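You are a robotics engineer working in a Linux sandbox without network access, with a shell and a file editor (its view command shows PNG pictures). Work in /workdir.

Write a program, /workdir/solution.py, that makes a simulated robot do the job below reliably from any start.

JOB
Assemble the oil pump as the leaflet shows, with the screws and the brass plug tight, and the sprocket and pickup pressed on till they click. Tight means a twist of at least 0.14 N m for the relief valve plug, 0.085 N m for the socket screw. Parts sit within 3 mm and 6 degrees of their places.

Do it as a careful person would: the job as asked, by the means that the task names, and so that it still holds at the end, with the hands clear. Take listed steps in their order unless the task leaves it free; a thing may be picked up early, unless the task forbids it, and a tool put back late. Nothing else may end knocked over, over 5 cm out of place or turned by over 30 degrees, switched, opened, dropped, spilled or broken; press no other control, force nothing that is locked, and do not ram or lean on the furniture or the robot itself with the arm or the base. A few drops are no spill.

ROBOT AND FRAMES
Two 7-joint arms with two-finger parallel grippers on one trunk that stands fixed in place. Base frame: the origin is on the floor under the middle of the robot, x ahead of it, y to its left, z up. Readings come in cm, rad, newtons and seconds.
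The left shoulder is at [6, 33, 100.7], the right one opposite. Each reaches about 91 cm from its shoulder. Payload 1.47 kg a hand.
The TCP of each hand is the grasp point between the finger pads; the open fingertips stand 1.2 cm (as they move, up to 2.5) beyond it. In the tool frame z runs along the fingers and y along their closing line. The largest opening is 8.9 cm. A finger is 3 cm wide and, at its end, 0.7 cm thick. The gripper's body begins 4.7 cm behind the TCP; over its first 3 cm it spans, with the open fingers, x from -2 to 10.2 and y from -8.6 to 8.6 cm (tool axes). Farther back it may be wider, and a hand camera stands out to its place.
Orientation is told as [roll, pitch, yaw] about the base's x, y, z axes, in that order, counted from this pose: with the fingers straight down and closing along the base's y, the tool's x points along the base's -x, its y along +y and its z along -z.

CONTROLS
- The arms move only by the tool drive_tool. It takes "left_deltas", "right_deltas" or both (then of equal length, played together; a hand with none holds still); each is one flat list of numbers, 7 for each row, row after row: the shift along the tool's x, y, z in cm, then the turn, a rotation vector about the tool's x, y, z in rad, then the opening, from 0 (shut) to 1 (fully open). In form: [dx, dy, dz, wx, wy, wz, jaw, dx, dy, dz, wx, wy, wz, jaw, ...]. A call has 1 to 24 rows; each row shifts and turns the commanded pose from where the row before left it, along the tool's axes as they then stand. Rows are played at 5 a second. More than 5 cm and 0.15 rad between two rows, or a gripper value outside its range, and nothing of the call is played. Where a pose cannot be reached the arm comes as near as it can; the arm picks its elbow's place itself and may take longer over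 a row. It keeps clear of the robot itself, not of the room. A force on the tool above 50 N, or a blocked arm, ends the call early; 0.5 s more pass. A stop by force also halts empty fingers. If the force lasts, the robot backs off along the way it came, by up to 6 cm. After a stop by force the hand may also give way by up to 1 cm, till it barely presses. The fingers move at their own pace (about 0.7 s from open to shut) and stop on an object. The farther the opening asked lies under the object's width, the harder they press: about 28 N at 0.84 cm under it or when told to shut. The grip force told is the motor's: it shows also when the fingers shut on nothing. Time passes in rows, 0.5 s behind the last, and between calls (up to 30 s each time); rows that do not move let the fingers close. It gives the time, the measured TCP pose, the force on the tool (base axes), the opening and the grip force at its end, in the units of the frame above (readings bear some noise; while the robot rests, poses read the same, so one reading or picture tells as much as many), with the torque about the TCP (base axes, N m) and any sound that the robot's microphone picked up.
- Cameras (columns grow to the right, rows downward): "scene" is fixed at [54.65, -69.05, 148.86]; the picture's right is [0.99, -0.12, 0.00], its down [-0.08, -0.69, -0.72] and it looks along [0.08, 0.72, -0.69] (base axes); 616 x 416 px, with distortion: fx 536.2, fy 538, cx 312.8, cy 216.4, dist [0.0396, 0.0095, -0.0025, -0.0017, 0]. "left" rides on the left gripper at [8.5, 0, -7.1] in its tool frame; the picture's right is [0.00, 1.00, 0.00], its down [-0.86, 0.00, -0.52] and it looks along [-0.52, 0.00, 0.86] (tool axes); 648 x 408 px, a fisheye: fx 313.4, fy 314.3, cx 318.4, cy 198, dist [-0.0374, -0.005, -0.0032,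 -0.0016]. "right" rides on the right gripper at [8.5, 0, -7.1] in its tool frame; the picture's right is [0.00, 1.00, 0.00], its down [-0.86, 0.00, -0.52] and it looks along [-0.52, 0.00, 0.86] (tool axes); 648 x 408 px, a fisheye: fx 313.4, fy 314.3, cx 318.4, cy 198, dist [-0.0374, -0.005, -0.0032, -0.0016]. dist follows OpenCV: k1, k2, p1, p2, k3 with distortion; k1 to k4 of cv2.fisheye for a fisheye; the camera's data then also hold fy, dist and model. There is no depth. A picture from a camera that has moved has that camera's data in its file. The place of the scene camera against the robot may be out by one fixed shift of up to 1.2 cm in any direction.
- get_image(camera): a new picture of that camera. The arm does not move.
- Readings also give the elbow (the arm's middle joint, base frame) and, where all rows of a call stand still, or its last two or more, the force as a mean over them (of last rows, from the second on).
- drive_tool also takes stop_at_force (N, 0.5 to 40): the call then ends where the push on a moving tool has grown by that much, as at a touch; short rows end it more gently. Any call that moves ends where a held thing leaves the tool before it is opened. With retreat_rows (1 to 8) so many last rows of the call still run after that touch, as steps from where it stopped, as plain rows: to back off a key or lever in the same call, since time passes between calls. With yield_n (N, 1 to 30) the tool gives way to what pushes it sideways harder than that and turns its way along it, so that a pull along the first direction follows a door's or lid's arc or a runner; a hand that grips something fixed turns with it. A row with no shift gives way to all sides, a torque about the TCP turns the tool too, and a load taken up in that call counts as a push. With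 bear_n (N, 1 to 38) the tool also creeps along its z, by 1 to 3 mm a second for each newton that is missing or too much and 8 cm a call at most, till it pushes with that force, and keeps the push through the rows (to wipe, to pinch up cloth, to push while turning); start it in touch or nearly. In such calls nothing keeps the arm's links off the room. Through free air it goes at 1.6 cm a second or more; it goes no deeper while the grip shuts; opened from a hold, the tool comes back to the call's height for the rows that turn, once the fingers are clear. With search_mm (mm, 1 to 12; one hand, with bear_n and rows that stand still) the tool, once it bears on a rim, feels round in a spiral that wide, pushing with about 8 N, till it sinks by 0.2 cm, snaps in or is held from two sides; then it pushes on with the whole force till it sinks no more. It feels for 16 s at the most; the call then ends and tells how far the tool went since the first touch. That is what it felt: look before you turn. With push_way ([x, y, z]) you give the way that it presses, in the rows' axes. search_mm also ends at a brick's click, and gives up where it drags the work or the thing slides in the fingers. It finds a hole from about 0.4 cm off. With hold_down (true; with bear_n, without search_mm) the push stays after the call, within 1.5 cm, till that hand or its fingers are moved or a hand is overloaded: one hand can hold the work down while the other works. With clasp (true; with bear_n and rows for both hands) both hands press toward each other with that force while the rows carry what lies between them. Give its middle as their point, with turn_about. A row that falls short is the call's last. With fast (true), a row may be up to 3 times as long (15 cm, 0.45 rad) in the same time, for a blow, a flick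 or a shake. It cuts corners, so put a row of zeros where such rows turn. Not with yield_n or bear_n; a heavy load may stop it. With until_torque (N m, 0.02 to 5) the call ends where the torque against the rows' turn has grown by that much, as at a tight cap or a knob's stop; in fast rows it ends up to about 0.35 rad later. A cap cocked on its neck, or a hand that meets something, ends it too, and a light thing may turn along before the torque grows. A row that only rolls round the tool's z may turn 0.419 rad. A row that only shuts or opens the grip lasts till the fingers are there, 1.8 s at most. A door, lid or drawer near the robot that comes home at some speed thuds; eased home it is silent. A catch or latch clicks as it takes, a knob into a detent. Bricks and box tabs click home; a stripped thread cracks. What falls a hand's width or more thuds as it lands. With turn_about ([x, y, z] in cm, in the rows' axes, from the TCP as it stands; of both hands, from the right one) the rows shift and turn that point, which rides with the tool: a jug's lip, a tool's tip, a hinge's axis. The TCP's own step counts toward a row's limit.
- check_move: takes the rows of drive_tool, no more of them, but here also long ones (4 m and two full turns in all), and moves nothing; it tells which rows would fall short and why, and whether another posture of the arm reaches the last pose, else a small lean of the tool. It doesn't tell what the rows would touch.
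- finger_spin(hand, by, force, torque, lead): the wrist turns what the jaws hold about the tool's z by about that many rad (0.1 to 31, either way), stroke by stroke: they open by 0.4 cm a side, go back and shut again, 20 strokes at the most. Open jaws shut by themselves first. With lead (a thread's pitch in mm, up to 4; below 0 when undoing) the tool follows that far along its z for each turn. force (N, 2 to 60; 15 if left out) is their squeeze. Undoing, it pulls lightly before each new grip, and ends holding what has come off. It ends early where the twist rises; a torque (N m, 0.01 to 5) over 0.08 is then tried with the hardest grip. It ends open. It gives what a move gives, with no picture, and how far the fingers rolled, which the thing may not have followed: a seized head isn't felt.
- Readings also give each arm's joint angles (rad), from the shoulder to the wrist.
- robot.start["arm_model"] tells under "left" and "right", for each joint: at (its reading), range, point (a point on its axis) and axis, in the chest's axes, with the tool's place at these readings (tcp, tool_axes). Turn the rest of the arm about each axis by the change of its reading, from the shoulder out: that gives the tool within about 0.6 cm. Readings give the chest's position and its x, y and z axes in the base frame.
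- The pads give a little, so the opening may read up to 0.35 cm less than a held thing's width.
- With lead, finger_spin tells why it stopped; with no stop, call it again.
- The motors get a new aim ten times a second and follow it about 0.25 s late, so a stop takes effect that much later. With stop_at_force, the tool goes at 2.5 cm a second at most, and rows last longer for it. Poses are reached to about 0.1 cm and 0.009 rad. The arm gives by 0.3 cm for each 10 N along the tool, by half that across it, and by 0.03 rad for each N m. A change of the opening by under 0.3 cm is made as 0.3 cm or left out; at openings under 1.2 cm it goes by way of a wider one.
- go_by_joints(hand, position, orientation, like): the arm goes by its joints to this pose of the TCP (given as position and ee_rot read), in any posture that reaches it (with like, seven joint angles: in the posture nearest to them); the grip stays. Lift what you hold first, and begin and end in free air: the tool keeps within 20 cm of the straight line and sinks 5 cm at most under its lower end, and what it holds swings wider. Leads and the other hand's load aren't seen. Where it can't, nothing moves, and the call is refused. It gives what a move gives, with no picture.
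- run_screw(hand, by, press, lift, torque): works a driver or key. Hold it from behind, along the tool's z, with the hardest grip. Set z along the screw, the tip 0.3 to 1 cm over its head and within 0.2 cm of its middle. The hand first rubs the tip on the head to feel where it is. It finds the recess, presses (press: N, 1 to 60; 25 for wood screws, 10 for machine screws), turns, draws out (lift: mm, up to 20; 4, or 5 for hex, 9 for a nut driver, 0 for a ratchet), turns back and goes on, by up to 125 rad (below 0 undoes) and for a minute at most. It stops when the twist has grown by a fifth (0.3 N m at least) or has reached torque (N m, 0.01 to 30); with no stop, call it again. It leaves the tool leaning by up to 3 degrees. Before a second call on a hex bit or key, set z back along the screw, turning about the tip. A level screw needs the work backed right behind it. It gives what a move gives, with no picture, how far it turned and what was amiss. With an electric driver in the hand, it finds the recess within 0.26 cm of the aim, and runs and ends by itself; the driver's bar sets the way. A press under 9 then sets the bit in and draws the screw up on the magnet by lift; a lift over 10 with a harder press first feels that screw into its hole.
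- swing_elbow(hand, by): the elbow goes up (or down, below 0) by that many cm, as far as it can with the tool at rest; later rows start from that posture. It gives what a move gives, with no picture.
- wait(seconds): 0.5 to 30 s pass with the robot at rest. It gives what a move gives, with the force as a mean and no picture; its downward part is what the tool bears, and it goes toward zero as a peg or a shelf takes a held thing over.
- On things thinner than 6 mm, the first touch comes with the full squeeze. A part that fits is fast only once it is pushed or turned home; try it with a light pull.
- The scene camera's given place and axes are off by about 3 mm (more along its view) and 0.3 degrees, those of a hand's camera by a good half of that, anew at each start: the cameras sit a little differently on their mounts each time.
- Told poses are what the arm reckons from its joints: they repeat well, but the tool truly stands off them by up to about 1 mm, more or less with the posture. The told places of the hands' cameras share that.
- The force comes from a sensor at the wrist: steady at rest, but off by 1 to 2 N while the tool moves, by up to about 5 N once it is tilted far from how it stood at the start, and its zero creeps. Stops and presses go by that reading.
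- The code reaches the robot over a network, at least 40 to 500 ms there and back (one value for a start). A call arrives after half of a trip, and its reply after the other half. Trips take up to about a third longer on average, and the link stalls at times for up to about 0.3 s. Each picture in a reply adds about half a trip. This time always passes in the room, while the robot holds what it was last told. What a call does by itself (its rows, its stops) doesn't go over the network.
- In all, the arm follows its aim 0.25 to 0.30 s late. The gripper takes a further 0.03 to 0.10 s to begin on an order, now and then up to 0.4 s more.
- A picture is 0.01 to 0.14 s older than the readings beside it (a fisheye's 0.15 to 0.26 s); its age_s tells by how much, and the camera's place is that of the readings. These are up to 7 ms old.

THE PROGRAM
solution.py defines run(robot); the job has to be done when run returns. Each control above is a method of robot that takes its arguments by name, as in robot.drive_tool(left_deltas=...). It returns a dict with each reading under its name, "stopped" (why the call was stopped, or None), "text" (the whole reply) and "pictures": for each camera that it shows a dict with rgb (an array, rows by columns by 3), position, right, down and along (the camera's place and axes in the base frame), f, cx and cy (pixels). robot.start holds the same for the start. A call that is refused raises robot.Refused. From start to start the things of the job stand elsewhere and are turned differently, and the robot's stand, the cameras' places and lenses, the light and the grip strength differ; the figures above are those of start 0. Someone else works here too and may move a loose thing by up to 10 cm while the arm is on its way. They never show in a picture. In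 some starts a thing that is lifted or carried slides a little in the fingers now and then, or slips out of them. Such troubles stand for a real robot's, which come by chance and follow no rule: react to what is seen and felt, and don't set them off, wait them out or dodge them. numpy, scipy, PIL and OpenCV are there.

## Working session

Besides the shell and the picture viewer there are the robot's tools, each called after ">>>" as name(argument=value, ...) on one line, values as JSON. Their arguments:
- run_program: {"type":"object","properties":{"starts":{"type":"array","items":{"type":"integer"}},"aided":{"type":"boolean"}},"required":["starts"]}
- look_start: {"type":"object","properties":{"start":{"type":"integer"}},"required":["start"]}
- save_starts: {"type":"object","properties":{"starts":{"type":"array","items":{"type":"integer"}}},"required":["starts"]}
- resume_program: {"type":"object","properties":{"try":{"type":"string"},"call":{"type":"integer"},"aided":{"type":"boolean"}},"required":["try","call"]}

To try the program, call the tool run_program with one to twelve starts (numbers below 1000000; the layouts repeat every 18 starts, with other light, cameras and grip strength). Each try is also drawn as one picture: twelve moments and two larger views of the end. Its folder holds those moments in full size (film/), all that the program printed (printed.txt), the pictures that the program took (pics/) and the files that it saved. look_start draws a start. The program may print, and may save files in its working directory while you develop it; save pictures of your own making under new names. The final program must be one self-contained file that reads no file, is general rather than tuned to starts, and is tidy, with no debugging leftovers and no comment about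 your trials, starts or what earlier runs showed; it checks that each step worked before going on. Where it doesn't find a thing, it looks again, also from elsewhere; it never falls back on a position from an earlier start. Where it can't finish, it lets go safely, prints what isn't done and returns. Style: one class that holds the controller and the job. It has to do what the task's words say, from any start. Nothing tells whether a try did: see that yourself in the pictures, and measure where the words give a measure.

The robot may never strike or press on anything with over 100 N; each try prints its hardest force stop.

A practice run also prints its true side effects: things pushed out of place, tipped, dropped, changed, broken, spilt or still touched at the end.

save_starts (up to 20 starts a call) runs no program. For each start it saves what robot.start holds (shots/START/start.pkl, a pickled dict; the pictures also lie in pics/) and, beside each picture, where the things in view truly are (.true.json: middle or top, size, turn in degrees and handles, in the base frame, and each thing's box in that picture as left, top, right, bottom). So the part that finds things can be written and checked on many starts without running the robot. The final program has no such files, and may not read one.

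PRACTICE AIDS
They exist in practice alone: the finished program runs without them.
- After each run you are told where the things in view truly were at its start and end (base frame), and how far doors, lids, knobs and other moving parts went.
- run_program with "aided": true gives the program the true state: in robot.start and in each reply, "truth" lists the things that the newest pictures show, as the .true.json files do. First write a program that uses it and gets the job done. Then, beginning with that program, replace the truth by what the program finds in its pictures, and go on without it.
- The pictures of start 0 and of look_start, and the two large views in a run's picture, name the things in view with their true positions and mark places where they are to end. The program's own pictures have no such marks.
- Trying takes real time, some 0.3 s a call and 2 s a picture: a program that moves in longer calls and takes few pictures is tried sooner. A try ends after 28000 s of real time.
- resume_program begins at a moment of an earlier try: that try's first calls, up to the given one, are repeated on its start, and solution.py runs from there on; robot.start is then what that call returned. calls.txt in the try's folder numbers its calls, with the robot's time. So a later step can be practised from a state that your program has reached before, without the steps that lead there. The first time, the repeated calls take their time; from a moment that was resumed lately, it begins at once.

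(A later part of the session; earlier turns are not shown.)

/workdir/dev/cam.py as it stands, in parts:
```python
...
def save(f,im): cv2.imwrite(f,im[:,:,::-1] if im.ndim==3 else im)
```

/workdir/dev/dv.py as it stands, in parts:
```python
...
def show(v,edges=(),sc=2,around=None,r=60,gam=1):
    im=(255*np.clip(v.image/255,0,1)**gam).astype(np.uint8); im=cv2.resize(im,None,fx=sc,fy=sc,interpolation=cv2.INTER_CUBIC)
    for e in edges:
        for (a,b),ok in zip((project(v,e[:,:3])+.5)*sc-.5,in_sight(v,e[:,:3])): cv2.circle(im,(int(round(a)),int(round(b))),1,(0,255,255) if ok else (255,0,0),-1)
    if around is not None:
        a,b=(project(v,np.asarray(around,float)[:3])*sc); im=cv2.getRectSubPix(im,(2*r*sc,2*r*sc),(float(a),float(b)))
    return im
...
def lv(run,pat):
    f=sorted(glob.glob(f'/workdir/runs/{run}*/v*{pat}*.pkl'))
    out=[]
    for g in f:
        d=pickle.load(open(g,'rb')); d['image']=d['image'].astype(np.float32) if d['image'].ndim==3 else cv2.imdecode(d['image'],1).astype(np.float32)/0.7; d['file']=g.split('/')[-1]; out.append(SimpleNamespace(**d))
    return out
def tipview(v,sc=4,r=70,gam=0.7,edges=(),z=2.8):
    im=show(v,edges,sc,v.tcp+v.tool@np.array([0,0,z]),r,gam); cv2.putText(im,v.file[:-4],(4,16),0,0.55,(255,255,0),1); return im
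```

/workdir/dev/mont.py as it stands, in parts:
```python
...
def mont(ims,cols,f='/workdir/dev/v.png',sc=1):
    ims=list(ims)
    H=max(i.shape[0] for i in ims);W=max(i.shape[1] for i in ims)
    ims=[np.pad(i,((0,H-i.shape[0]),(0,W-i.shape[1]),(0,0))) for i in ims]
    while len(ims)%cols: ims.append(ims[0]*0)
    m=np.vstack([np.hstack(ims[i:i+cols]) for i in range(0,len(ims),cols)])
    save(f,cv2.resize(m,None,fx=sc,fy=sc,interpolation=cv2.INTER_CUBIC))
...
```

```bash
cd /workdir/dev && sed -n 880,1222p p3_job.py; cat harness.py full.py build.py lg.sh
```

```text
        if self.work_place is not None:
            self.empty_hands()
            for _ in range(6):
                for name in self.strays():
                    self.recover(name)
            if self.strays():
                raise RuntimeError(f"the {self.strays()[0]} does not get back to its place")
            self.clear_lane()

    # ---------------------------------------------------------------- fitting

    def height(self, hand, local, thing="housing"):
        return self.point(hand, local)[2] - self.where[thing][2]

    def insert(self, hand, hole, mouth, depth, turn=0.0, lodged=None, thing="housing"):
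        """Lowers the held part's foot by depth from the height mouth into a hole of a thing, or onto a shaft.
        Where it does not go in by lodged, it is lifted and tried again a little to the side."""
        held, lodged = self.held[hand], depth / 2 if lodged is None else lodged

        def target(z, tries=0):
            pose = self.where[thing]
            aside = 0.085 * np.sqrt(tries) * heading(2.4 * tries)
            return poise(hand, held, at(pose, hole + aside, z), pose[3] + turn)

        def entered():
            return mouth - self.height(hand, held.foot, thing)

        self.last_hole = hole if thing == "housing" else None
        for count in (5, 20):
            if thing == "housing":
                self.approach(hand, thing, lambda: target(max(mouth, DECK) + 1.0), fitting=True)
            else:
                self.travel(hand, target(mouth + 1.0))
            floor = self.where[thing][2] + mouth - depth + 0.1
            for tries in range(count):
                self.shift(hand, target(mouth + 0.3, tries).goal - self.point(hand, held.foot), 0.4, stop_at_force=8)
                self.settle(hand, target(mouth + 0.3, tries).goal, held.foot)
                self.shift(hand, (entered() - depth) * UP, 0.15, stop_at_force=4)
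                if entered() < lodged:
                    self.press(hand, held.foot, 9 if thing == "housing" else 4, floor, wiggle=0.14)
                if entered() >= lodged:
                    if entered() < depth - 0.2 and thing == "housing":
                        self.press(hand, held.foot, 14, floor)
                    return
                self.shift(hand, (entered() + 0.3) * UP, 0.3)
            if count < 10 and abs(held.axes[2, 2]) > 0.9:
                self.gauge(hand)
        raise RuntimeError(f"the {held.name} does not go into its place")

    def leave(self, hand, hole, opening):
        """Lets go of the part that has been fitted."""
        held = self.held[hand]
        dragged = (self.point(hand, held.foot) - at(self.where["housing"], hole))[:2]
        if np.linalg.norm(dragged) > 0.3:
            self.where["housing"] = self.where["housing"] + np.append(dragged, [0, 0])
        self.fitted.append((held.name, hole, TOPS[held.name] - tallness(held.name)))
        self.last_hole = None
        self.shift(hand, 0.1 * UP)
        self.let_go(hand, opening)

    def push_home(self, hand, hole, top, limit, across=0.0):
        """Pushes on a fitted part with the shut fingertips; gives how far its top stands above the height top."""
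        def target():
            pose = self.where["housing"]
            return aim(at(pose, hole, top + 1.6), in_range(hand, pose, pose[3]), local=local)

        local = np.array([across, 0, fingertip(0)])
        if np.linalg.norm(self.point(hand, local) - target().goal) > 9:
            self.opening[hand] = FULL_OPEN
            self.approach(hand, "housing", lambda: raised(target(), 4.0))
        self.opening[hand] = 0
        self.travel(hand, target())
        if not self.shift(hand, -2.1 * UP, 0.15, stop_at_force=4) and limit:
            self.press(hand, local, limit, self.where["housing"][2] + top - 0.4)
        excess = self.height(hand, local) - top
        self.shift(hand, 2.0 * UP)
        return excess

    def check_seat(self, hand, excess):
        """Takes the part that was fitted last for not fitted if it stands off its seat; one that is stuck too
        high is gripped again."""
        if abs(excess) < 0.3:
            return
        name, hole, z = self.fitted.pop()
        pose, (axis, height, width) = self.where["housing"], GRIPS[name]
        self.last_place = origin = at(pose, hole, z + excess)
        if excess > 0:
            target = aim(at(np.append(origin, pose[3]), axis, height), in_range(hand, pose, pose[3]), local=[0, 0, fingertip(width)])
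            self.set_opening(hand, width + 0.9)
            self.descend(hand, target)
            self.grip(hand, name, origin, spin(pose[3]), target.goal, width)
            self.shift(hand, 1.0 * UP, 0.2)
        raise RuntimeError(f"the {name} stands {excess:+.1f} cm off its seat")

    def set_up(self):
        middle = (self.where["pin rack"] + self.where["screw rack"]) / 2
        self.work_place = np.array([middle[0] - 1.5, middle[1] + 1.35, middle[2], -PI / 2])
        self.bring_housing("right")
        for hand in ("right", "left"):
            self.calibrate(hand)

    def fit_spindle(self):
        if not self.has("spindle"):
            self.take_racked("left", "spindle", -PI / 2, -1.0)
            self.insert("left", IDLER_AXIS, FLOOR, 0.8)
            self.leave("left", IDLER_AXIS, 1.55)
        self.check_seat("left", self.push_home("left", IDLER_AXIS, TOPS["spindle"], 0, -1.0))

    def fit_idler(self):
        hand = "left"
        if not self.has("idler gear"):
            hand = self.fetch("idler gear")
            self.insert(hand, IDLER_AXIS, DECK, 1.1)
            self.leave(hand, IDLER_AXIS, 4.6)
        self.check_seat(hand, self.push_home(hand, IDLER_AXIS, DECK, 6, -1.0))

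    def fit_drive_gear(self):
        if not self.has("drive gear"):
            self.take_racked("left", "drive gear", -PI / 2)
            self.shift("left", 1.0 * UP)
            self.inspect("left", gear_teeth((0, 0), 3.0), [0.15, 0.03, 0.03, 0.2, 0, 0],
                         [[0, 0, 0, turn, 0, 0] for turn in (0, TOOTH_PITCH / 3, -TOOTH_PITCH / 3)])
            self.insert("left", DRIVE_AXIS, DECK - 0.8, 2.1, TOOTH_PITCH / 2, lodged=1.7)
            self.leave("left", DRIVE_AXIS, 2.2)
        self.check_seat("left", self.push_home("left", DRIVE_AXIS, SHAFT_TOP, 12))

    def fit_dowel(self, hole):
        across = -0.85 if hole[0] > 0 else 0.0
        if not self.has("dowel", hole):
            self.take_racked("left", "dowel", -PI / 2, across)
            self.insert("left", hole, DECK, 0.8, lodged=0.22)
            self.leave("left", hole, 1.4)
        self.check_seat("left", self.push_home("left", hole, TOPS["dowel"], 42, 1.3 * across))

    def fit_in_tower(self, name, depth):
        if not self.has(name):
            self.take_racked("left", name, -PI / 2)
            self.insert("left", TOWER_AXIS, TOWER_TOP, depth)
            self.leave("left", TOWER_AXIS, 1.9)
        if self.push_home("left", TOWER_AXIS, TOWER_TOP, 8) > 0.3:
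            raise RuntimeError(f"the {name} is stuck in the tower's mouth")

    def fit_plug(self):
        def over_plug(z):
            pose = self.where["housing"]
            return aim(at(pose, TOWER_AXIS, PLUG_TOP + z), outward("right", pose), local=[0, 0, fingertip(2.4)])

        self.hold_housing()
        if self.has("plug"):
            self.opening["right"] = 4.0
            self.approach("right", "housing", lambda: over_plug(2.5))
            self.descend("right", over_plug(-0.9))
        else:
            self.take_racked("right", "plug", -2 * PI / 3)
            self.insert("right", TOWER_AXIS, TOWER_TOP, 0.1, -PI / 2, lodged=-0.7)
            self.fitted.append(("plug", TOWER_AXIS, PLUG_TOP - 2.1))
            self.held["right"] = None
        for _ in range(3):
            self.call("finger_spin", hand="right", by=22, force=15, torque=0.06, lead=2.0)
            if self.state["stopped"]:
                break
        self.set_opening("right", 0)
        tight = self.width("right") > 2.0 and self.twist("right", np.zeros(3), PLUG_TWIST)
        self.let_go("right", 3.6)
        self.rest("right")
        self.let_go("left", FULL_OPEN, 7.0)
        excess = self.push_home("left", TOWER_AXIS, PLUG_TOP, 0)
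        if not tight and abs(excess) > 0.4:
            self.check_seat("left", excess)
        if not tight or abs(excess) > 0.3:
            raise RuntimeError("the plug is not tight on its seat")

    def lower_cover(self, hand):
        def target(back, z):
            pose = self.where["housing"]
            return poise(hand, held, at(pose, (-back, 0), z), pose[3])

        held, self.last_hole = self.held[hand], (0, 0)
        for _ in range(3):
            self.approach(hand, "housing", lambda: target(9.0, SHAFT_TOP + 0.9), fitting=True)
            self.inspect(hand, OUTLINES["cover"], [0.3, 0.1, 0.2, 0.1, 0.02, 0.05])
            self.follow(hand, [target(0, SHAFT_TOP + 0.9), target(0, SHAFT_TOP + 0.3)], 2.0, stop_at_force=15)
            bore = held.foot + held.axes @ np.append(DRIVE_AXIS, 0)
            self.settle(hand, at(self.where["housing"], DRIVE_AXIS, SHAFT_TOP + 0.3), bore)
            for _ in range(4):
                self.shift(hand, (DECK - self.height(hand, bore)) * UP, 0.15, stop_at_force=4)
                if self.height(hand, bore) > DECK + 0.15:
                    self.press(hand, bore, 10, self.where["housing"][2] + DECK + 0.1)
            if self.height(hand, bore) < DECK + 0.6:
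                self.leave(hand, (0, 0), 3.2)
                return self.shift(hand, 2.0 * UP)
            self.shift(hand, (SHAFT_TOP + 0.9 - self.height(hand, bore)) * UP, 0.3)
        raise RuntimeError("the cover does not go over the shaft and the dowels")

    def fit_cover(self):
        hand = "left"
        if not self.has("cover"):
            hand = self.fetch("cover")
            self.lower_cover(hand)
        if abs(self.push_home(hand, (1.7, 1.0), DECK + LID, 20)) > 0.3:
            raise RuntimeError("the cover does not lie flat on the housing")

    def set_screw(self, hole):
        if not self.has("screw", hole):
            self.take_racked("right", "screw", PI, -0.8 * np.sign(hole[1]))
            self.insert("right", hole, DECK + LID, 0.85, -PI / 2)
            self.leave("right", hole, 1.5)
        self.check_seat("right", self.push_home("right", hole, SCREW_TOP, 0, -0.8 * np.sign(hole[0])))

    def gauge_key(self):
        """Measures the key's tip in the hand: its length by touch, the rest by eye."""
        self.gauge("right")
        self.inspect("right", KEY_TIP, [0.2, 0.15, 0, 0, 0, 0], [[x, y, 0, 0, 0, 0] for x in (0, 0.3, -0.3, 0.6, -0.6)
                                                              for y in (0, 0.2, -0.2)], attitude(0))
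        if abs(self.held["right"].foot[2] - GRIPS["key"][1] - fingertip(GRIPS["key"][2])) > 0.7:
            raise RuntimeError("the key has slid too far in the fingers")

    def run_down(self, hole):
        """Drives a screw home with the key, stroke by stroke, and tightens it; tells whether it got there."""
        hand, tip, stroke = "right", self.held["right"].foot, 5 * PI / 3
        head, misses, aside, depths = SCREW_TOP, 0, 0, []

        def target(z):
            place = at(self.where["housing"], hole + 0.09 * np.sqrt(aside) * heading(2.4 * aside), z)
            return aim(place, outward(hand, place) + 2.4, local=tip)

        def turn(angles):
            """Turns the key under a light push; tells whether it turned freely, and whether it is in the recess."""
            free = self.roll(hand, angles, tip, bear_n=4, until_torque=0.06)
            centred = np.linalg.norm((self.point(hand, tip) - at(self.where["housing"], hole))[:2]) < 0.4
            return free, centred and self.height(hand, tip) < head - 0.2

        self.approach(hand, "housing", lambda: target(head + 0.6), fitting=True)
        self.roll(hand, [(-stroke / 2 - self.wrist(hand)) / 4] * 4, tip)
        while misses < 5 and not (len(depths) > 5 and depths[-6] - depths[-1] < 0.15):
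            self.settle(hand, target(head + 0.15).goal, tip)
            free, engaged = turn([0] * 4 + [0.15] * 8 + [0])
            if free and engaged:
                free, engaged = turn([(stroke - 1.2) / 10] * 10)
            depth = self.height(hand, tip)
            if engaged and not free and depth < DECK + LID + 0.45 and self.twist(hand, tip, SCREW_TWIST):
                self.shift(hand, 1.5 * UP, 0.3)
                return True
            if engaged:
                head, misses = depth + 0.35, 0
                depths.append(depth)
            else:
                misses, aside = misses + 1, (aside + 1) % 7
            self.shift(hand, (head + 0.5 - depth) * UP, 0.3)
            sixths = min(5, round((self.wrist(hand) + stroke / 2) / (PI / 3)))
            self.roll(hand, [-PI / 9] * 3 * sixths + [0], tip)
        self.shift(hand, 1.0 * UP)
        return False

    def tighten_screws(self):
        self.take_racked("right", "key", -PI / 2)
        for hole in SCREW_HOLES:
            for _ in range(3):
                if hole not in self.tight:
                    self.gauge_key()
                    if self.run_down(hole):
                        self.tight.add(hole)
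            if hole not in self.tight:
                raise RuntimeError("a screw does not get tight")

    def return_key(self):
        if self.held["right"]:
            self.gauge_key()
            self.put_back("right")
        if not self.stock["key"]:
            raise RuntimeError("the key is not in its block")

    def snap_home(self, hand, name, hole):
        """Presses a part on till it has clicked."""
        for _ in range(2):
            if self.snaps or self.push_home(hand, hole, TOPS[name], 46) > 0.5:
                break
        if not self.snaps:
            self.check_seat(hand, self.push_home(hand, hole, TOPS[name], 0) - 0.2)
            raise RuntimeError(f"the {name} has not clicked home")

    def fit_sprocket(self):
        hand = "right"
        if not self.has("sprocket"):
            hand, self.snaps = self.fetch("sprocket"), 0
            self.insert(hand, DRIVE_AXIS, SHAFT_TOP, 1.05, -PI / 2)
            self.leave(hand, DRIVE_AXIS, 3.2)
        self.snap_home(hand, "sprocket", DRIVE_AXIS)

    def fit_pickup(self):
        if not self.has("pickup"):
            self.take_racked("right", "pickup", PI)
            self.snaps = 0
            self.insert("right", PICKUP_AXIS, DECK + 1.6, 1.15, -PI / 2)
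            self.leave("right", PICKUP_AXIS, 4.3)
        self.snap_home("right", "pickup", PICKUP_AXIS)

    def wake(self):
        """Unwinds both arms into the posture from which the whole bench is in easy reach."""
        for hand in SIDE:
            self.call("go_by_joints", hand=hand, position=[45.0, 28.0 * SIDE[hand], 100.0], orientation=[0.0, 0.0, PI],
                      like=REST_JOINTS)

    def steps(self):
        return [("ready the arms", self.wake), ("find the parts", self.survey), ("set up the housing", self.set_up),
                ("fit the spindle", self.fit_spindle), ("fit the idler gear", self.fit_idler),
                ("fit the drive gear", self.fit_drive_gear),
                *[(f"fit dowel {k + 1}", partial(self.fit_dowel, hole)) for k, hole in enumerate(DOWEL_HOLES)],
                ("fit the plunger", partial(self.fit_in_tower, "plunger", 0.95)),
                ("fit the spring", partial(self.fit_in_tower, "spring", 1.1)),
                ("screw in the plug", self.fit_plug), ("fit the cover", self.fit_cover),
                *[(f"set screw {k + 1}", partial(self.set_screw, hole)) for k, hole in enumerate(SCREW_HOLES)],
                ("tighten the screws", self.tighten_screws), ("put the key back", self.return_key),
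                ("press on the sprocket", self.fit_sprocket), ("press in the pickup", self.fit_pickup),
                ("take the hands clear", self.withdraw)]

    def attempt(self, title, step):
        """Does a step, and after a mishap puts things in order and does it again; tells whether it is done."""
        for tries in range(6):
            try:
                if tries:
                    self.regroup()
                step()
                return True
            except (RuntimeError, self.robot.Refused) as mishap:
                print(f"{title}: {mishap}")
        return False

    def work(self):
        steps = self.steps()
        while steps and self.attempt(*steps[0]):
            steps.pop(0)
        if not steps:
            return print("The pump is assembled.")
        try:
            self.withdraw()
        except (RuntimeError, self.robot.Refused) as mishap:
            print(f"letting go: {mishap}")
        print("Not done: " + "; ".join(title for title, _ in steps))


def run(robot):
    PumpAssembly(robot).work()

import pickle, base64, time, traceback
np.set_printoptions(precision=2, suppress=True, linewidth=170)
SNAP = True
class Dev(PumpAssembly):
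    n = 0; tag = ''; done = 0; pics = 0
    def call(self, control, **a):
        self.n += 1
        try: super().call(control, **a)
        finally:
            r = self.state
            stop = (r['stopped'] or '').split(';')[0].replace('the force on the tool changed by as much as was asked', 'touch')
            extra = {k: v for k, v in r.items() if k in ('heard', 'fingers rolled') or 'first touch' in k}
            self.watch(r)
            if stop or extra: print('      [%d %.0fs]' % (self.n, r['clock']), control, stop, extra or '')
    TN = {'spindle': 'idler spindle', 'dowel': 'dowel pin', 'plunger': 'relief plunger', 'spring': 'relief spring', 'cover': 'pump cover', 'screw': 'socket screw',
          'plug': 'relief valve plug', 'sprocket': 'drive sprocket', 'pickup': 'oil pickup', 'key': 't-handle hex key', 'housing': 'pump housing'}
    def watch(self, r):
        T = r.get('truth') or []
        seen = vars(self).setdefault('seen', {})
        for hand, h in self.held.items():
            ts = [t for t in T if h and t['name'].lower() == self.TN.get(h.name, h.name)]
            if ts:
                o, ax = self.held_frame(hand); c = o + ax[:, 2] * tallness(h.name) / 2
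                t = min(ts, key=lambda t: np.linalg.norm(t['centre'] - c)); d = (t['centre'] - c) @ self.pose(hand)[1]
                if not hasattr(h, 'last') or np.linalg.norm(d - h.last[0]) > 0.17 or abs(t['tilt'] - h.last[1]) > 3:
                    print('      true[%d %.0fs]' % (self.n, r['clock']), h.name, d, 'tilt', t['tilt'], 'w', self.width(hand), 'F', r[hand + '_gripper_force']); h.last = d, t['tilt']
        for t in T:
            if t['name'] in ('pump housing', 'pump cover', 'idler gear', 'drive sprocket') and not any(h and self.TN.get(h.name, h.name) == t['name'] for h in self.held.values()):
                c = np.array(t['centre']); old = seen.setdefault(t['name'], c)
                if np.linalg.norm(c - old) > 1.0 and min(np.linalg.norm(c - self.pose(h)[0]) for h in SIDE) > 9: print('      MOVED[%d %.0fs]' % (self.n, r['clock']), t['name'], old, c)
                seen[t['name']] = c
    def look(self, hand):
        self.n += 1; robot = self.robot; got = {}
        class Tap:
            def __getattr__(s, k): return getattr(robot, k)
            def get_image(s, **a): got.update(robot.get_image(**a)); return got
        self.robot = Tap()
        try: v = super().look(hand)
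        finally: self.robot = robot
        d = dict(vars(v)); d['image'] = cv2.imencode('.png', np.clip(v.image * 0.7, 0, 255).astype(np.uint8))[1]
        d.update(truth=got.get('truth'), where=dict(self.where), held=self.held[hand], fitted=list(self.fitted), stock=self.stock, bench=self.bench[hand])
        pickle.dump(d, open('v%04d_%s.pkl' % (self.n, self.tag or (self.held[hand].name if self.held[hand] else '')), 'wb'))
        return v
    def snap(self, hand, tag):
        old, self.tag = self.tag, tag; v = self.look(hand); self.tag = old; return v
    def mark(self, name):
        self.call('wait', seconds=0.5)
        d = {k: v for k, v in vars(self).items() if k not in ('robot', 'state', 'drop')}
        pickle.dump(d, open('mark_%s.pkl' % name, 'wb')); print('== mark', name, 'call', self.n, 't', self.state['clock'])
    def restore(self):
        if STATE:
            new = self.stock; vars(self).update(pickle.loads(base64.b64decode(STATE)))
            self.stock = {k: v[len(v) - len(self.stock[k]):] for k, v in new.items()}
            self.fitted = [(a, tuple(b), c) for a, b, c in self.fitted]
    def match(self, view, name, centre, span, yaws, extra=()):
        ms = super().match(view, name, centre, span, yaws, extra)
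        for m in ms[:1]:
            if np.ndim(span) == 0 or m.merit > 0.6: print('    match[%d]' % self.n, name, np.max(span), m.pose, '%.2f %.2f' % (m.share, m.merit))
        return ms
    def grip(self, hand, name, *a):
        try: super().grip(hand, name, *a)
        finally: print('   grip', hand, name, self.width(hand), self.force(hand), self.held[hand] and self.held[hand].foot)
        if SNAP: self.snap(hand, 'grip ' + name)
    def inspect(self, hand, *a):
        h = self.held[hand]; f, a0 = h.foot, h.axes; super().inspect(hand, *a)
        print('   inspect', h.foot, h.foot - f, Rotation.from_matrix(h.axes @ a0.T).as_rotvec())
    def gauge(self, hand):
        a = self.held[hand].foot; super().gauge(hand); print('   gauge', self.held[hand].foot - a)
    def truth_of(self, name, near):
        ts = [t for t in self.state.get('truth') or [] if t['name'].lower() == self.TN.get(name, name)]
        t = min(ts, key=lambda t: np.linalg.norm(t['centre'] - near), default=None)
        return t and (t['centre'], t['tilt'])
    def look_round(self, name, place, distance, span):
        self.tag = 'round%d %s' % (distance, name); t0 = time.time(); p = super().look_round(name, place, distance, span); self.tag = ''
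        print('   round[%d]' % self.n, name, place, '%.2f' % p.merit, *((p.middle, 'tilt %.0f' % np.degrees(np.arccos(p.axes[2, 2])), 'TRUE', self.truth_of(name, p.middle)) if p.merit else ()))
        return p
    def plan_pick(self, hand, part):
        t0 = time.time(); p = super().plan_pick(hand, part)
        print('   plan_pick', hand, *(('aside %.1f' % (p.yaw - outward(hand, p.goal)), 'pitch %.0f' % np.degrees(-p.lean @ heading(p.yaw)), p.local, 'open %.1f' % p.opening, p.proper) if p else (None,)), '%.0fs' % (time.time() - t0))
        return p
    def lay_down(self, hand, opening):
        super().lay_down(hand, opening); y, l = self.stance(hand); print('   laid', self.last_place, 'pitch %.0f' % np.degrees(-l @ heading(y)))
    def insert(self, hand, hole, mouth, depth, turn=0.0, lodged=None, thing='housing'):
        n = self.n; super().insert(hand, hole, mouth, depth, turn, lodged, thing)
        print('   inserted', thing, '%.2f of %.2f' % (mouth - self.height(hand, self.held[hand].foot, thing), depth), 'calls', self.n - n, (self.point(hand, self.held[hand].foot) - at(self.where[thing], hole))[:2])
    def press(self, hand, local, limit, floor, wiggle=0.0):
        a = self.height(hand, local); super().press(hand, local, limit, floor, wiggle); print('   press', limit, wiggle, '%.2f -> %.2f' % (a, self.height(hand, local)), self.force(hand))
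    def push_home(self, hand, hole, top, limit, across=0.0):
        r = super().push_home(hand, hole, top, limit, across); print('   excess %.2f' % r); return r
    def twist(self, hand, local, torque):
        n = self.n; r = super().twist(hand, local, torque); print('   twist', r, self.n - n, 'z %.2f' % self.height(hand, local)); return r
    def roll(self, hand, angles, local, **o):
        r = super().roll(hand, angles, local, **o)
        if 'bear_n' in o: print('    stroke', (self.point(hand, local) - self.where['housing'][:3]) @ spin(self.where['housing'][3]))
        elif len(angles) == 3: print('%.2f' % self.state[hand + '_wrist_torque'][2], end=' ')
        return r
    def calibrate(self, hand):
        super().calibrate(hand); print('   cal', self.where['housing'], self.mount[hand][:3], self.mount[hand][3:] * 100)
    def plan_grip(self, hand, name):
        p = super().plan_grip(hand, name); print('    plan', hand, name, np.degrees(p.yaw).round(), np.degrees(p.lean).round(), p.ready); return p
def run(robot, J=Dev, last=99):
    j=J(robot); j.restore(); import sys,io
    out=sys.stdout; sys.stdout=open('log.txt','w',buffering=1); end='ALL DONE'; mis=[]
    for k,(name,step) in enumerate(j.steps()):
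        if k<j.done or k>=last: continue
        print('##',name)
        for tries in range(6):
            try:
                if tries: j.regroup()
                step(); break
            except Exception as e:
                mis.append('%s: %s (%d)'%(name,e,j.n)); print('!!',mis[-1],[(t.name,t.lineno) for t in traceback.extract_tb(e.__traceback__)])
                if not isinstance(e,(RuntimeError,robot.Refused)): tries=9; break
        else: tries=9
        if tries==9: end='FAIL'; break
        j.done=k+1; j.mark(str(k+1))
    print(end); sys.stdout=out; print(end,mis)
import sys,base64,pickle
D='/workdir/dev/'
src=''.join(open(D+f).read() for f in('p1_geom.py','p2_vision.py','p2b_fallen.py','p3_job.py'))
if len(sys.argv)>1:
    st=''
    if len(sys.argv)>2:
        b=open(f'/workdir/runs/{sys.argv[2]}/mark_{sys.argv[3]}.pkl','rb').read(); st=base64.b64encode(b).decode(); print('resume at call',pickle.loads(b)['n'])
    src+=open(D+'harness.py').read()+f'\nSTATE={st!r}\n'+open(D+sys.argv[1]).read()
compile(src,'s','exec'); open('/workdir/solution.py','w').write(src)
#!/bin/bash
# lg.sh run "step" max skip [keep]
grep -v "${5:-match\[\|^      \[.*touch\|== mark\|MOVED\|    plan }" /workdir/runs/$1*/log.txt | sed 's/  */ /g; s/the commanded pose.*//; s/\[(.run.*//' | cut -c1-${W:-140} | awk -v n="## $2" -v m=${3:-40} -v s=${4:-0} '/^## /{on=(index($0,n)==1)} on{c++; if(c<=m&&c>s)print}'
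```

```bash
cd /workdir/dev && cat old/p3_v26.py | sed -n '/def gauge_key/,/def fit_sprocket/p'; ls /workdir/runs | tail -30
```

```text
    def gauge_key(self):
        """Measures the key's tip in the hand: its length by a touch on the cover, the rest by eye."""
        def target():
            pose = self.where["housing"]
            return self.poise("right", at(pose, (1.2, 2.0), DECK + LID + 1.0), pose[3])

        held = self.held["right"]
        self.approach("right", "housing", target, fitting=True)
        if self.shift("right", -1.8 * UP, 0.1, stop_at_force=3):
            raise RuntimeError("the key does not touch the cover")
        held.foot = held.foot + [0, 0, self.height("right", held.foot) - DECK - LID]
        self.shift("right", 0.6 * UP)
        tcp, tool = self.pose("right")
        change, share = fit(self.look("right"), KEY_TIP, np.zeros(4), [0.3, 0.15, 0, 0], (tcp + tool @ held.foot, tool @ attitude(0)))
        if share > 0.4:
            held.foot = held.foot + attitude(0) @ change[:3]

    def run_down(self, hole):
        """Drives a screw home with the key, stroke by stroke, and tightens it."""
        hand, tip, stroke = "right", self.held["right"].foot, 5 * PI / 3
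        head, misses = DECK + LID + 1.2, 0

        def target(z):
            place = at(self.where["housing"], hole, z) + np.append(0.12 * (misses > 0) * heading(2.4 * misses), 0)
            return aim(place, outward(hand, place) + 2.4, local=tip)

        self.approach(hand, "housing", lambda: target(head + 0.6), fitting=True)
        self.roll(hand, [(-stroke / 2 - self.wrist(hand)) / 4] * 4, tip)
        for _ in range(22):
            self.settle(hand, target(head + 0.15).goal, tip)
            free = self.roll(hand, [0] * 4 + [0.15] * 8 + [(stroke - 1.2) / 10] * 10, tip, bear_n=4, until_torque=0.06)
            centred = np.linalg.norm((self.point(hand, tip) - at(self.where["housing"], hole))[:2]) < 0.35
            depth = self.height(hand, tip)
            if not free and centred and depth < DECK + LID + 0.45 and self.twist(hand, tip, SCREW_TWIST):
                return self.shift(hand, 1.5 * UP, 0.3)
            if centred and depth < head - 0.2:
                head = depth + 0.35
            else:
                misses += 1
            self.shift(hand, (head + 0.5 - depth) * UP, 0.3)
            sixths = min(5, round((self.wrist(hand) + stroke / 2) / (PI / 3)))
            self.roll(hand, [-PI / 9] * 3 * sixths + [0], tip)
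        raise RuntimeError("a screw does not get tight")

    def tighten_screws(self):
        self.take_racked("right", "key", -PI / 2)
        self.gauge_key()
        for hole in SCREW_HOLES:
            self.run_down(hole)

    def return_key(self):
        hand, tip = "right", self.held["right"].foot

        def target(xy, z):
            pose = self.where["key block"]
            return self.poise(hand, at(pose, xy, z), pose[3])

        for _ in range(3):
            self.approach(hand, "key block", lambda: target((0, -3.0), BLOCK_TOP + 2.0))
            self.travel(hand, target((0, 0), BLOCK_TOP + 0.8))
            self.settle(hand, target((0, 0), BLOCK_TOP + 0.3).goal, tip)
            for feeling in (False, True):
                if feeling:
                    self.drive(hand, np.zeros((3, 6)), bear_n=5, search_mm=3)
                self.shift(hand, (target((0, 0), BLOCK_FLOOR + 0.05).goal - self.point(hand, tip)) * UP, 0.2, stop_at_force=4)
                if self.point(hand, tip)[2] < target((0, 0), BLOCK_TOP - 2.0).goal[2]:
                    self.stock["key"].append((0.0, 0.0))
                    return self.let_go(hand, 3.0, 4.0)
        raise RuntimeError("the key does not go into its block")

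    def snap_home(self, hand, name, hole, top, snaps):
        """Presses a part on till it has clicked."""
        for _ in range(2):
            if self.snaps > snaps or self.push_home(hand, hole, top, 46) > 0.5:
                break
        if self.snaps == snaps:
            raise RuntimeError(f"the {name} has not clicked home")

    def fit_sprocket(self):
020_start4
021_start4
022_start4
023_start100
023_start101
024_start100
024_start101
024_start102
024_start103
025_start100
026_start104
026_start105
026_start106
026_start107
026_start108
026_start109
026_start110
026_start111
026_start112
026_start113
026_start114
026_start115
027_start116
027_start117
027_start118
028_start104
029_start117
029_start118
030_start105
030_start109
```

```bash
cd /workdir/dev && W=150 ./lg.sh 030_start105 "tighten" 110 0
```

```text
## tighten the screws
 grip right key 1.6 [ 0.18 -0.11 -0.91] [-0.04 -0.02 10.54]
 gauge [ 0. 0. -0.02]
 inspect [-0.05 -0.05 10.52] [-0.01 -0.04 0. ] [0. 0. 0.]
 stroke [4.3 2.45 5.25]
 stroke [4.3 2.51 5.02]
 stroke [4.27 2.58 4.92]
 stroke [4.08 2.55 5.3 ]
 stroke [4.28 2.42 5.15]
 stroke [4.24 2.64 5.29]
 stroke [4.01 2.5 5.28]
 stroke [4.56 2.54 5.26]
 gauge [ 0. 0. -0.02]
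 inspect [-0.02 -0.15 10.51] [ 0.03 -0.1 0. ] [0. 0. 0.]
 stroke [4.3 2.39 4.9 ]
 stroke [4.28 2.6 4.83]
 stroke [4.28 2.37 4.83]
 stroke [4.31 2.55 4.74]
 stroke [4.34 2.39 4.95]
 stroke [4.32 2.41 4.92]
 stroke [4.28 2.39 4.94]
 stroke [4.31 2.42 5.13]
 stroke [4.33 2.46 5.12]
 gauge [-0. -0. 0.19]
 inspect [ 0.01 -0.24 10.69] [ 0.02 -0.09 0. ] [0. 0. 0.]
 stroke [4.35 2.37 4.67]
 stroke [4.24 2.67 4.6 ]
 stroke [4.21 2.44 4.96]
 stroke [4.1 2.55 4.96]
 stroke [4.27 2.48 4.95]
 stroke [4.34 2.68 4.95]
 stroke [4.14 2.5 4.93]
!! tighten the screws: a screw does not get tight (736) 
!! tighten the screws: the right arm fell short of its aim (748) 
!! tighten the screws: the right arm fell short of its aim (760) 
!! tighten the screws: the right arm fell short of its aim (772) 
!! tighten the screws: the right arm fell short of its aim (784) 
!! tighten the screws: the right arm fell short of its aim (796) 
FAIL
```

```bash
cd /workdir/dev && cat dv.py p2_vision.py; ls /workdir/runs/030_start105 | grep -i key
```

```text
import sys,json,glob,time; sys.path.insert(0,'/workdir/dev')
from mont import mont,load,save
exec(open('/workdir/dev/p1_geom.py').read()+open('/workdir/dev/p2_vision.py').read()+open('/workdir/dev/p2b_fallen.py').read()+open('/workdir/dev/p3_job.py').read())
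np.set_printoptions(precision=3,suppress=True,linewidth=160)
def mkview(P,h):
    r=P['read']; R=Rotation.from_euler('xyz',r[h+'_ee_rot']).as_matrix()@np.diag([-1.,1,-1])
    im=cv2.GaussianBlur(P['rgb'].astype(np.float32),(0,0),0.6); im*=110/np.median(im[60:300,120:520].mean(2))
    return SimpleNamespace(image=im,origin=np.array(P['position']),axes=np.stack([P['right'],P['down'],P['along']],1),focal=np.array([P['f'],P['fy']]),centre=np.array([P['cx'],P['cy']]),dist=np.array(P['dist']),tcp=np.array(r[h+'_position']),tool=R,width=r[h+'_grip_width'])
def truth(s):
    T={}
    for c in ['scene','left','right']:
        for t in json.load(open(f'/workdir/shots/{s%18}/pics/000_{c}.true.json'))['things']: T[t['name']]=t
    o={}
    for a,b in(('housing','pump housing'),('cover','pump cover'),('idler gear','idler gear'),('sprocket','drive sprocket')):
        p=np.array([*T[b]['centre'][:2],74,np.radians(T[b]['yaw'])])
        if a=='housing': p[:2]-=1.35*heading(p[3])
        o[a]=p
    o['pin rack']=np.array([61.6,18.5,74,0]);o['screw rack']=np.array([61.5,-23.5,74,0]);o['key block']=np.array([75.55,-26.5,74,0])
    return o
def show(v,edges=(),sc=2,around=None,r=60,gam=1):
    im=(255*np.clip(v.image/255,0,1)**gam).astype(np.uint8); im=cv2.resize(im,None,fx=sc,fy=sc,interpolation=cv2.INTER_CUBIC)
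    for e in edges:
        for (a,b),ok in zip((project(v,e[:,:3])+.5)*sc-.5,in_sight(v,e[:,:3])): cv2.circle(im,(int(round(a)),int(round(b))),1,(0,255,255) if ok else (255,0,0),-1)
    if around is not None:
        a,b=(project(v,np.asarray(around,float)[:3])*sc); im=cv2.getRectSubPix(im,(2*r*sc,2*r*sc),(float(a),float(b)))
    return im
import pickle
def lv(run,pat):
    f=sorted(glob.glob(f'/workdir/runs/{run}*/v*{pat}*.pkl'))
    out=[]
    for g in f:
        d=pickle.load(open(g,'rb')); d['image']=d['image'].astype(np.float32) if d['image'].ndim==3 else cv2.imdecode(d['image'],1).astype(np.float32)/0.7; d['file']=g.split('/')[-1]; out.append(SimpleNamespace(**d))
    return out
def tipview(v,sc=4,r=70,gam=0.7,edges=(),z=2.8):
    im=show(v,edges,sc,v.tcp+v.tool@np.array([0,0,z]),r,gam); cv2.putText(im,v.file[:-4],(4,16),0,0.55,(255,255,0),1); return im


# Seeing. A view is a fisheye picture with its camera's place and the pose of the hand that carries it.

def project(view, points):
    x, y, z = np.moveaxis((points - view.origin) @ view.axes, -1, 0)
    r = np.hypot(x, y) + 1e-9
    t = np.arctan2(r, z)
    scale = t * np.polyval([*view.dist[::-1], 1.0], t * t) / r
    return np.stack([x * scale, y * scale], -1) * view.focal + view.centre


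def remounted(view, error):
    """The view with its camera shifted and turned in its own axes."""
    return SimpleNamespace(**{**vars(view), "origin": view.origin + view.axes @ error[:3],
                              "axes": view.axes @ Rotation.from_rotvec(error[3:]).as_matrix()})


def in_sight(view, points):
    """Which points are in the picture and not behind the hand's own fingers."""
    uv = project(view, points)
    height, width = view.image.shape[:2]
    clear = ((uv > 4) & (uv < [width - 5, height - 30])).all(-1) & (np.linalg.norm(uv - view.centre, axis=-1) < 305)
    eye = (view.origin - view.tcp) @ view.tool
    rays = (points - view.origin) @ view.tool + 1e-9
    gap, tip = view.width / 2, fingertip(view.width)
    for low, high in (([-1.55, gap, tip - 4.2], [1.55, gap + 0.75, tip]),
                      ([-1.3, gap + 0.5, -4.7], [1.3, gap + 1.6, tip - 1.3]),
                      ([-1.9, gap + 0.4, -4.7], [1.9, gap + 4.2, tip - 3.6])):
        for mirror in ([1, 1, 1], [1, -1, 1]):
            a, b = (np.multiply(low, mirror) - eye) / rays, (np.multiply(high, mirror) - eye) / rays
            enter, leave = np.minimum(a, b).max(-1), np.maximum(a, b).min(-1)
            clear &= ~((enter < leave) & (enter < 0.99))
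    return clear


def sample(view, uv):
    uv = uv.astype(np.float32)
    return cv2.remap(view.image, uv[..., 0], uv[..., 1], cv2.INTER_LINEAR, borderMode=cv2.BORDER_REPLICATE)


def frame(pose, parent=(np.zeros(3), np.eye(3))):
    """The origin and axes of a pose that is given in a parent frame; a fifth and sixth number tilt it about x and y."""
    turn = spin(pose[3])
    if len(pose) > 4:
        turn = Rotation.from_rotvec([pose[4], pose[5], 0]).as_matrix() @ turn
    return parent[0] + parent[1] @ pose[:3], parent[1] @ turn


def placed(edges, pose, *parent):
    shift, turn = frame(pose, *parent)
    return np.c_[edges[:, :3] @ turn.T + shift, edges[:, 3:6] @ turn.T, edges[:, 6:9] @ turn.T, edges[:, 9]]


def trace(view, edges, reach):
    """Looks across each edge point for the real edge: its pixel, the way across, and its contrast."""
    uv = project(view, edges[:, :3])
    along = unit(project(view, edges[:, :3] + 0.01 * edges[:, 3:6]) - uv)
    across = along[:, ::-1] * [1, -1]
    across *= np.where(((project(view, edges[:, :3] + 0.01 * edges[:, 6:9]) - uv) * across).sum(1) < 0, -1, 1)[:, None]
    steps = np.arange(-reach - 1, reach + 1.01, 0.5)
    line = uv[:, None] + steps[:, None] * across[:, None]
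    colours = sum(sample(view, line + k * along[:, None]) for k in (-0.7, 0, 0.7)) / 3
    change, steps = colours[:, 2:] - colours[:, :-2], steps[1:-1]
    contrast = np.where(edges[:, 9:] == 0, np.linalg.norm(change, axis=2) / 3 ** 0.5, change.mean(2) * edges[:, 9:])
    before, here, after = contrast[:, :-2], contrast[:, 1:-1], contrast[:, 2:]
    peaks = np.where((here >= before) & (here > after), np.maximum(here, 0), 0)
    rows = np.arange(len(edges))
    best = rows, (np.sqrt(peaks) * np.exp(-0.5 * (steps[1:-1] / reach) ** 2)).argmax(1)
    bend = np.minimum(before[best] - 2 * here[best] + after[best], -1e-6)
    offset = steps[1:-1][best[1]] + np.clip(0.25 * (before[best] - after[best]) / bend, -0.25, 0.25)
    return uv + offset[:, None] * across, across, peaks[best]


def align(scenes, start, slack, reaches=(4, 2.5, 1.5)):
    """Fits numbers so that the outlines of scenes(numbers), a list of (view, outline), lie on the
    pictures' edges. Each number stays within about its slack of start, or is fixed if that is 0.
    Gives the numbers and the share of the edge points in sight that met an edge."""
    start, slack = np.asarray(start, float), np.asarray(slack, float)
    free, steps = slack > 0, np.zeros(np.count_nonzero(slack))

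    def numbers(steps):
        values = start.copy()
        values[free] += steps * slack[free]
        return values

    def misses(steps):
        return np.concatenate([((project(view, edges[keep, :3]) - uv) * across).sum(1)
                               for (view, edges), (keep, uv, across) in zip(scenes(numbers(steps)), found)]
                              + [0.3 * steps])

    for reach in reaches:
        found, expected = [], 0
        for view, edges in scenes(numbers(steps)):
            uv, across, contrast = trace(view, edges, reach)
            visible = in_sight(view, edges[:, :3])
            keep = visible & (contrast > 3.0)
            found.append((keep, uv[keep], across[keep]))
            expected += max(visible.sum(), 0.4 * len(edges))
        steps = least_squares(misses, steps, loss="cauchy", f_scale=reach / 4, xtol=1e-4, ftol=1e-4, max_nfev=25).x
    return numbers(steps), np.count_nonzero(abs(misses(steps)[:-len(steps)]) < 0.6) / expected


def fit(view, edges, pose, slack, *parent):
    return align(lambda p: [(view, placed(edges, p, *parent))], pose, slack)


def edge_field(view, corner, cells, z, cell):
    """The picture's edges on a level plane, as complex numbers of twice their angle."""
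    gx, gy = np.meshgrid(np.arange(cells[0]), np.arange(cells[1]), indexing="ij")
    points = np.stack([corner[0] + gx * cell, corner[1] + gy * cell, np.full(gx.shape, z)], -1)
    image = cv2.GaussianBlur(sample(view, project(view, points)), (0, 0), 0.6)
    dx, dy = np.gradient(image, axis=(0, 1))
    slope = dx + 1j * dy
    field = (slope ** 2).mean(2) / ((abs(slope) ** 2).mean(2) + 4.0 ** 2)
    return (field * in_sight(view, points)).astype(np.complex64)


def search(view, edges, z, centre, span, yaws, cell=0.15, count=4):
    """The best poses of an outline that stands on the height z within span of centre, with their scores."""
    pad = int(np.hypot(edges[:, 0], edges[:, 1]).max() / cell) + 2
    nx, ny = (2 * np.broadcast_to(span, 2) / cell + 1).astype(int)
    corner = np.subtract(centre[:2], span)
    fields = {h: edge_field(view, corner - pad * cell, (nx + 2 * pad, ny + 2 * pad), z + h, cell)
              for h in set(edges[:, 2])}
    best, best_yaw = np.full((nx, ny), -1, np.float32), np.zeros((nx, ny))
    for yaw in yaws:
        turned = placed(edges, np.array([0, 0, 0, yaw]))
        total = np.zeros((nx, ny), np.complex64)
        for (i, j), h, way in zip(np.rint(turned[:, :2] / cell).astype(int) + pad, edges[:, 2],
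                                  ((turned[:, 6] - 1j * turned[:, 7]) ** 2).astype(np.complex64)):
            total += fields[h][i:i + nx, j:j + ny] * way
        score = total.real / len(edges)
        best_yaw[score > best] = yaw
        best = np.maximum(best, score)
    poses, apart = [], int(1.0 / cell)
    for _ in range(count):
        i, j = np.unravel_index(best.argmax(), best.shape)
        poses.append((np.array([corner[0] + i * cell, corner[1] + j * cell, z, best_yaw[i, j]]), float(best[i, j])))
        best[max(i - apart, 0):i + apart, max(j - apart, 0):j + apart] = -1
    return poses


def all_yaws(name, edges):
    period = SYMMETRY.get(name, 2 * PI)
    return np.linspace(0, period, int(period * np.hypot(edges[:, 0], edges[:, 1]).mean() / 0.2) + 2, endpoint=False)
v0608_grip key.pkl
v0616_key.pkl
v0619_key.pkl
v0659_key.pkl
v0662_key.pkl
v0705_key.pkl
v0708_key.pkl
v0741_key.pkl
v0744_key.pkl
v0747_key.pkl
v0753_key.pkl
v0756_key.pkl
v0759_key.pkl
v0765_key.pkl
v0768_key.pkl
v0771_key.pkl
v0777_key.pkl
v0780_key.pkl
v0783_key.pkl
v0789_key.pkl
v0792_key.pkl
v0795_key.pkl
```

```bash
cd /workdir/dev && cat mont.py; cat > t1.py <<'E'
from dv import *
V=lv('030_start105','key')
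ims=[show(V[0],(),1)]
ims=[cv2.resize(show(V[0],(),1),(648,408))]
a=[tipview(v,6,45,z=10.0) for v in V[1:7]]
save(mont(a,3)) if False else None
import numpy as np
row=np.vstack([np.hstack(a[:3]),np.hstack(a[3:])])
cv2.imwrite('v.png',row[...,::-1])
cv2.imwrite('v2.png',show(V[2],(),2)[...,::-1])
E
python3 t1.py
```

```text
import sys; sys.path.insert(0,'/workdir/dev')
from cam import *
def mont(ims,cols,f='/workdir/dev/v.png',sc=1):
    ims=list(ims)
    H=max(i.shape[0] for i in ims);W=max(i.shape[1] for i in ims)
    ims=[np.pad(i,((0,H-i.shape[0]),(0,W-i.shape[1]),(0,0))) for i in ims]
    while len(ims)%cols: ims.append(ims[0]*0)
    m=np.vstack([np.hstack(ims[i:i+cols]) for i in range(0,len(ims),cols)])
    save(f,cv2.resize(m,None,fx=sc,fy=sc,interpolation=cv2.INTER_CUBIC))
def crop(P,X,r,sc=4,gam=1):
    u,v=proj(P,X); im=cv2.getRectSubPix(P['rgb'],(2*r,2*r),(float(u),float(v)))
    im=cv2.resize(im,None,fx=sc,fy=sc,interpolation=cv2.INTER_CUBIC)
    return (255*(im/255.)**gam).astype(np.uint8)
```

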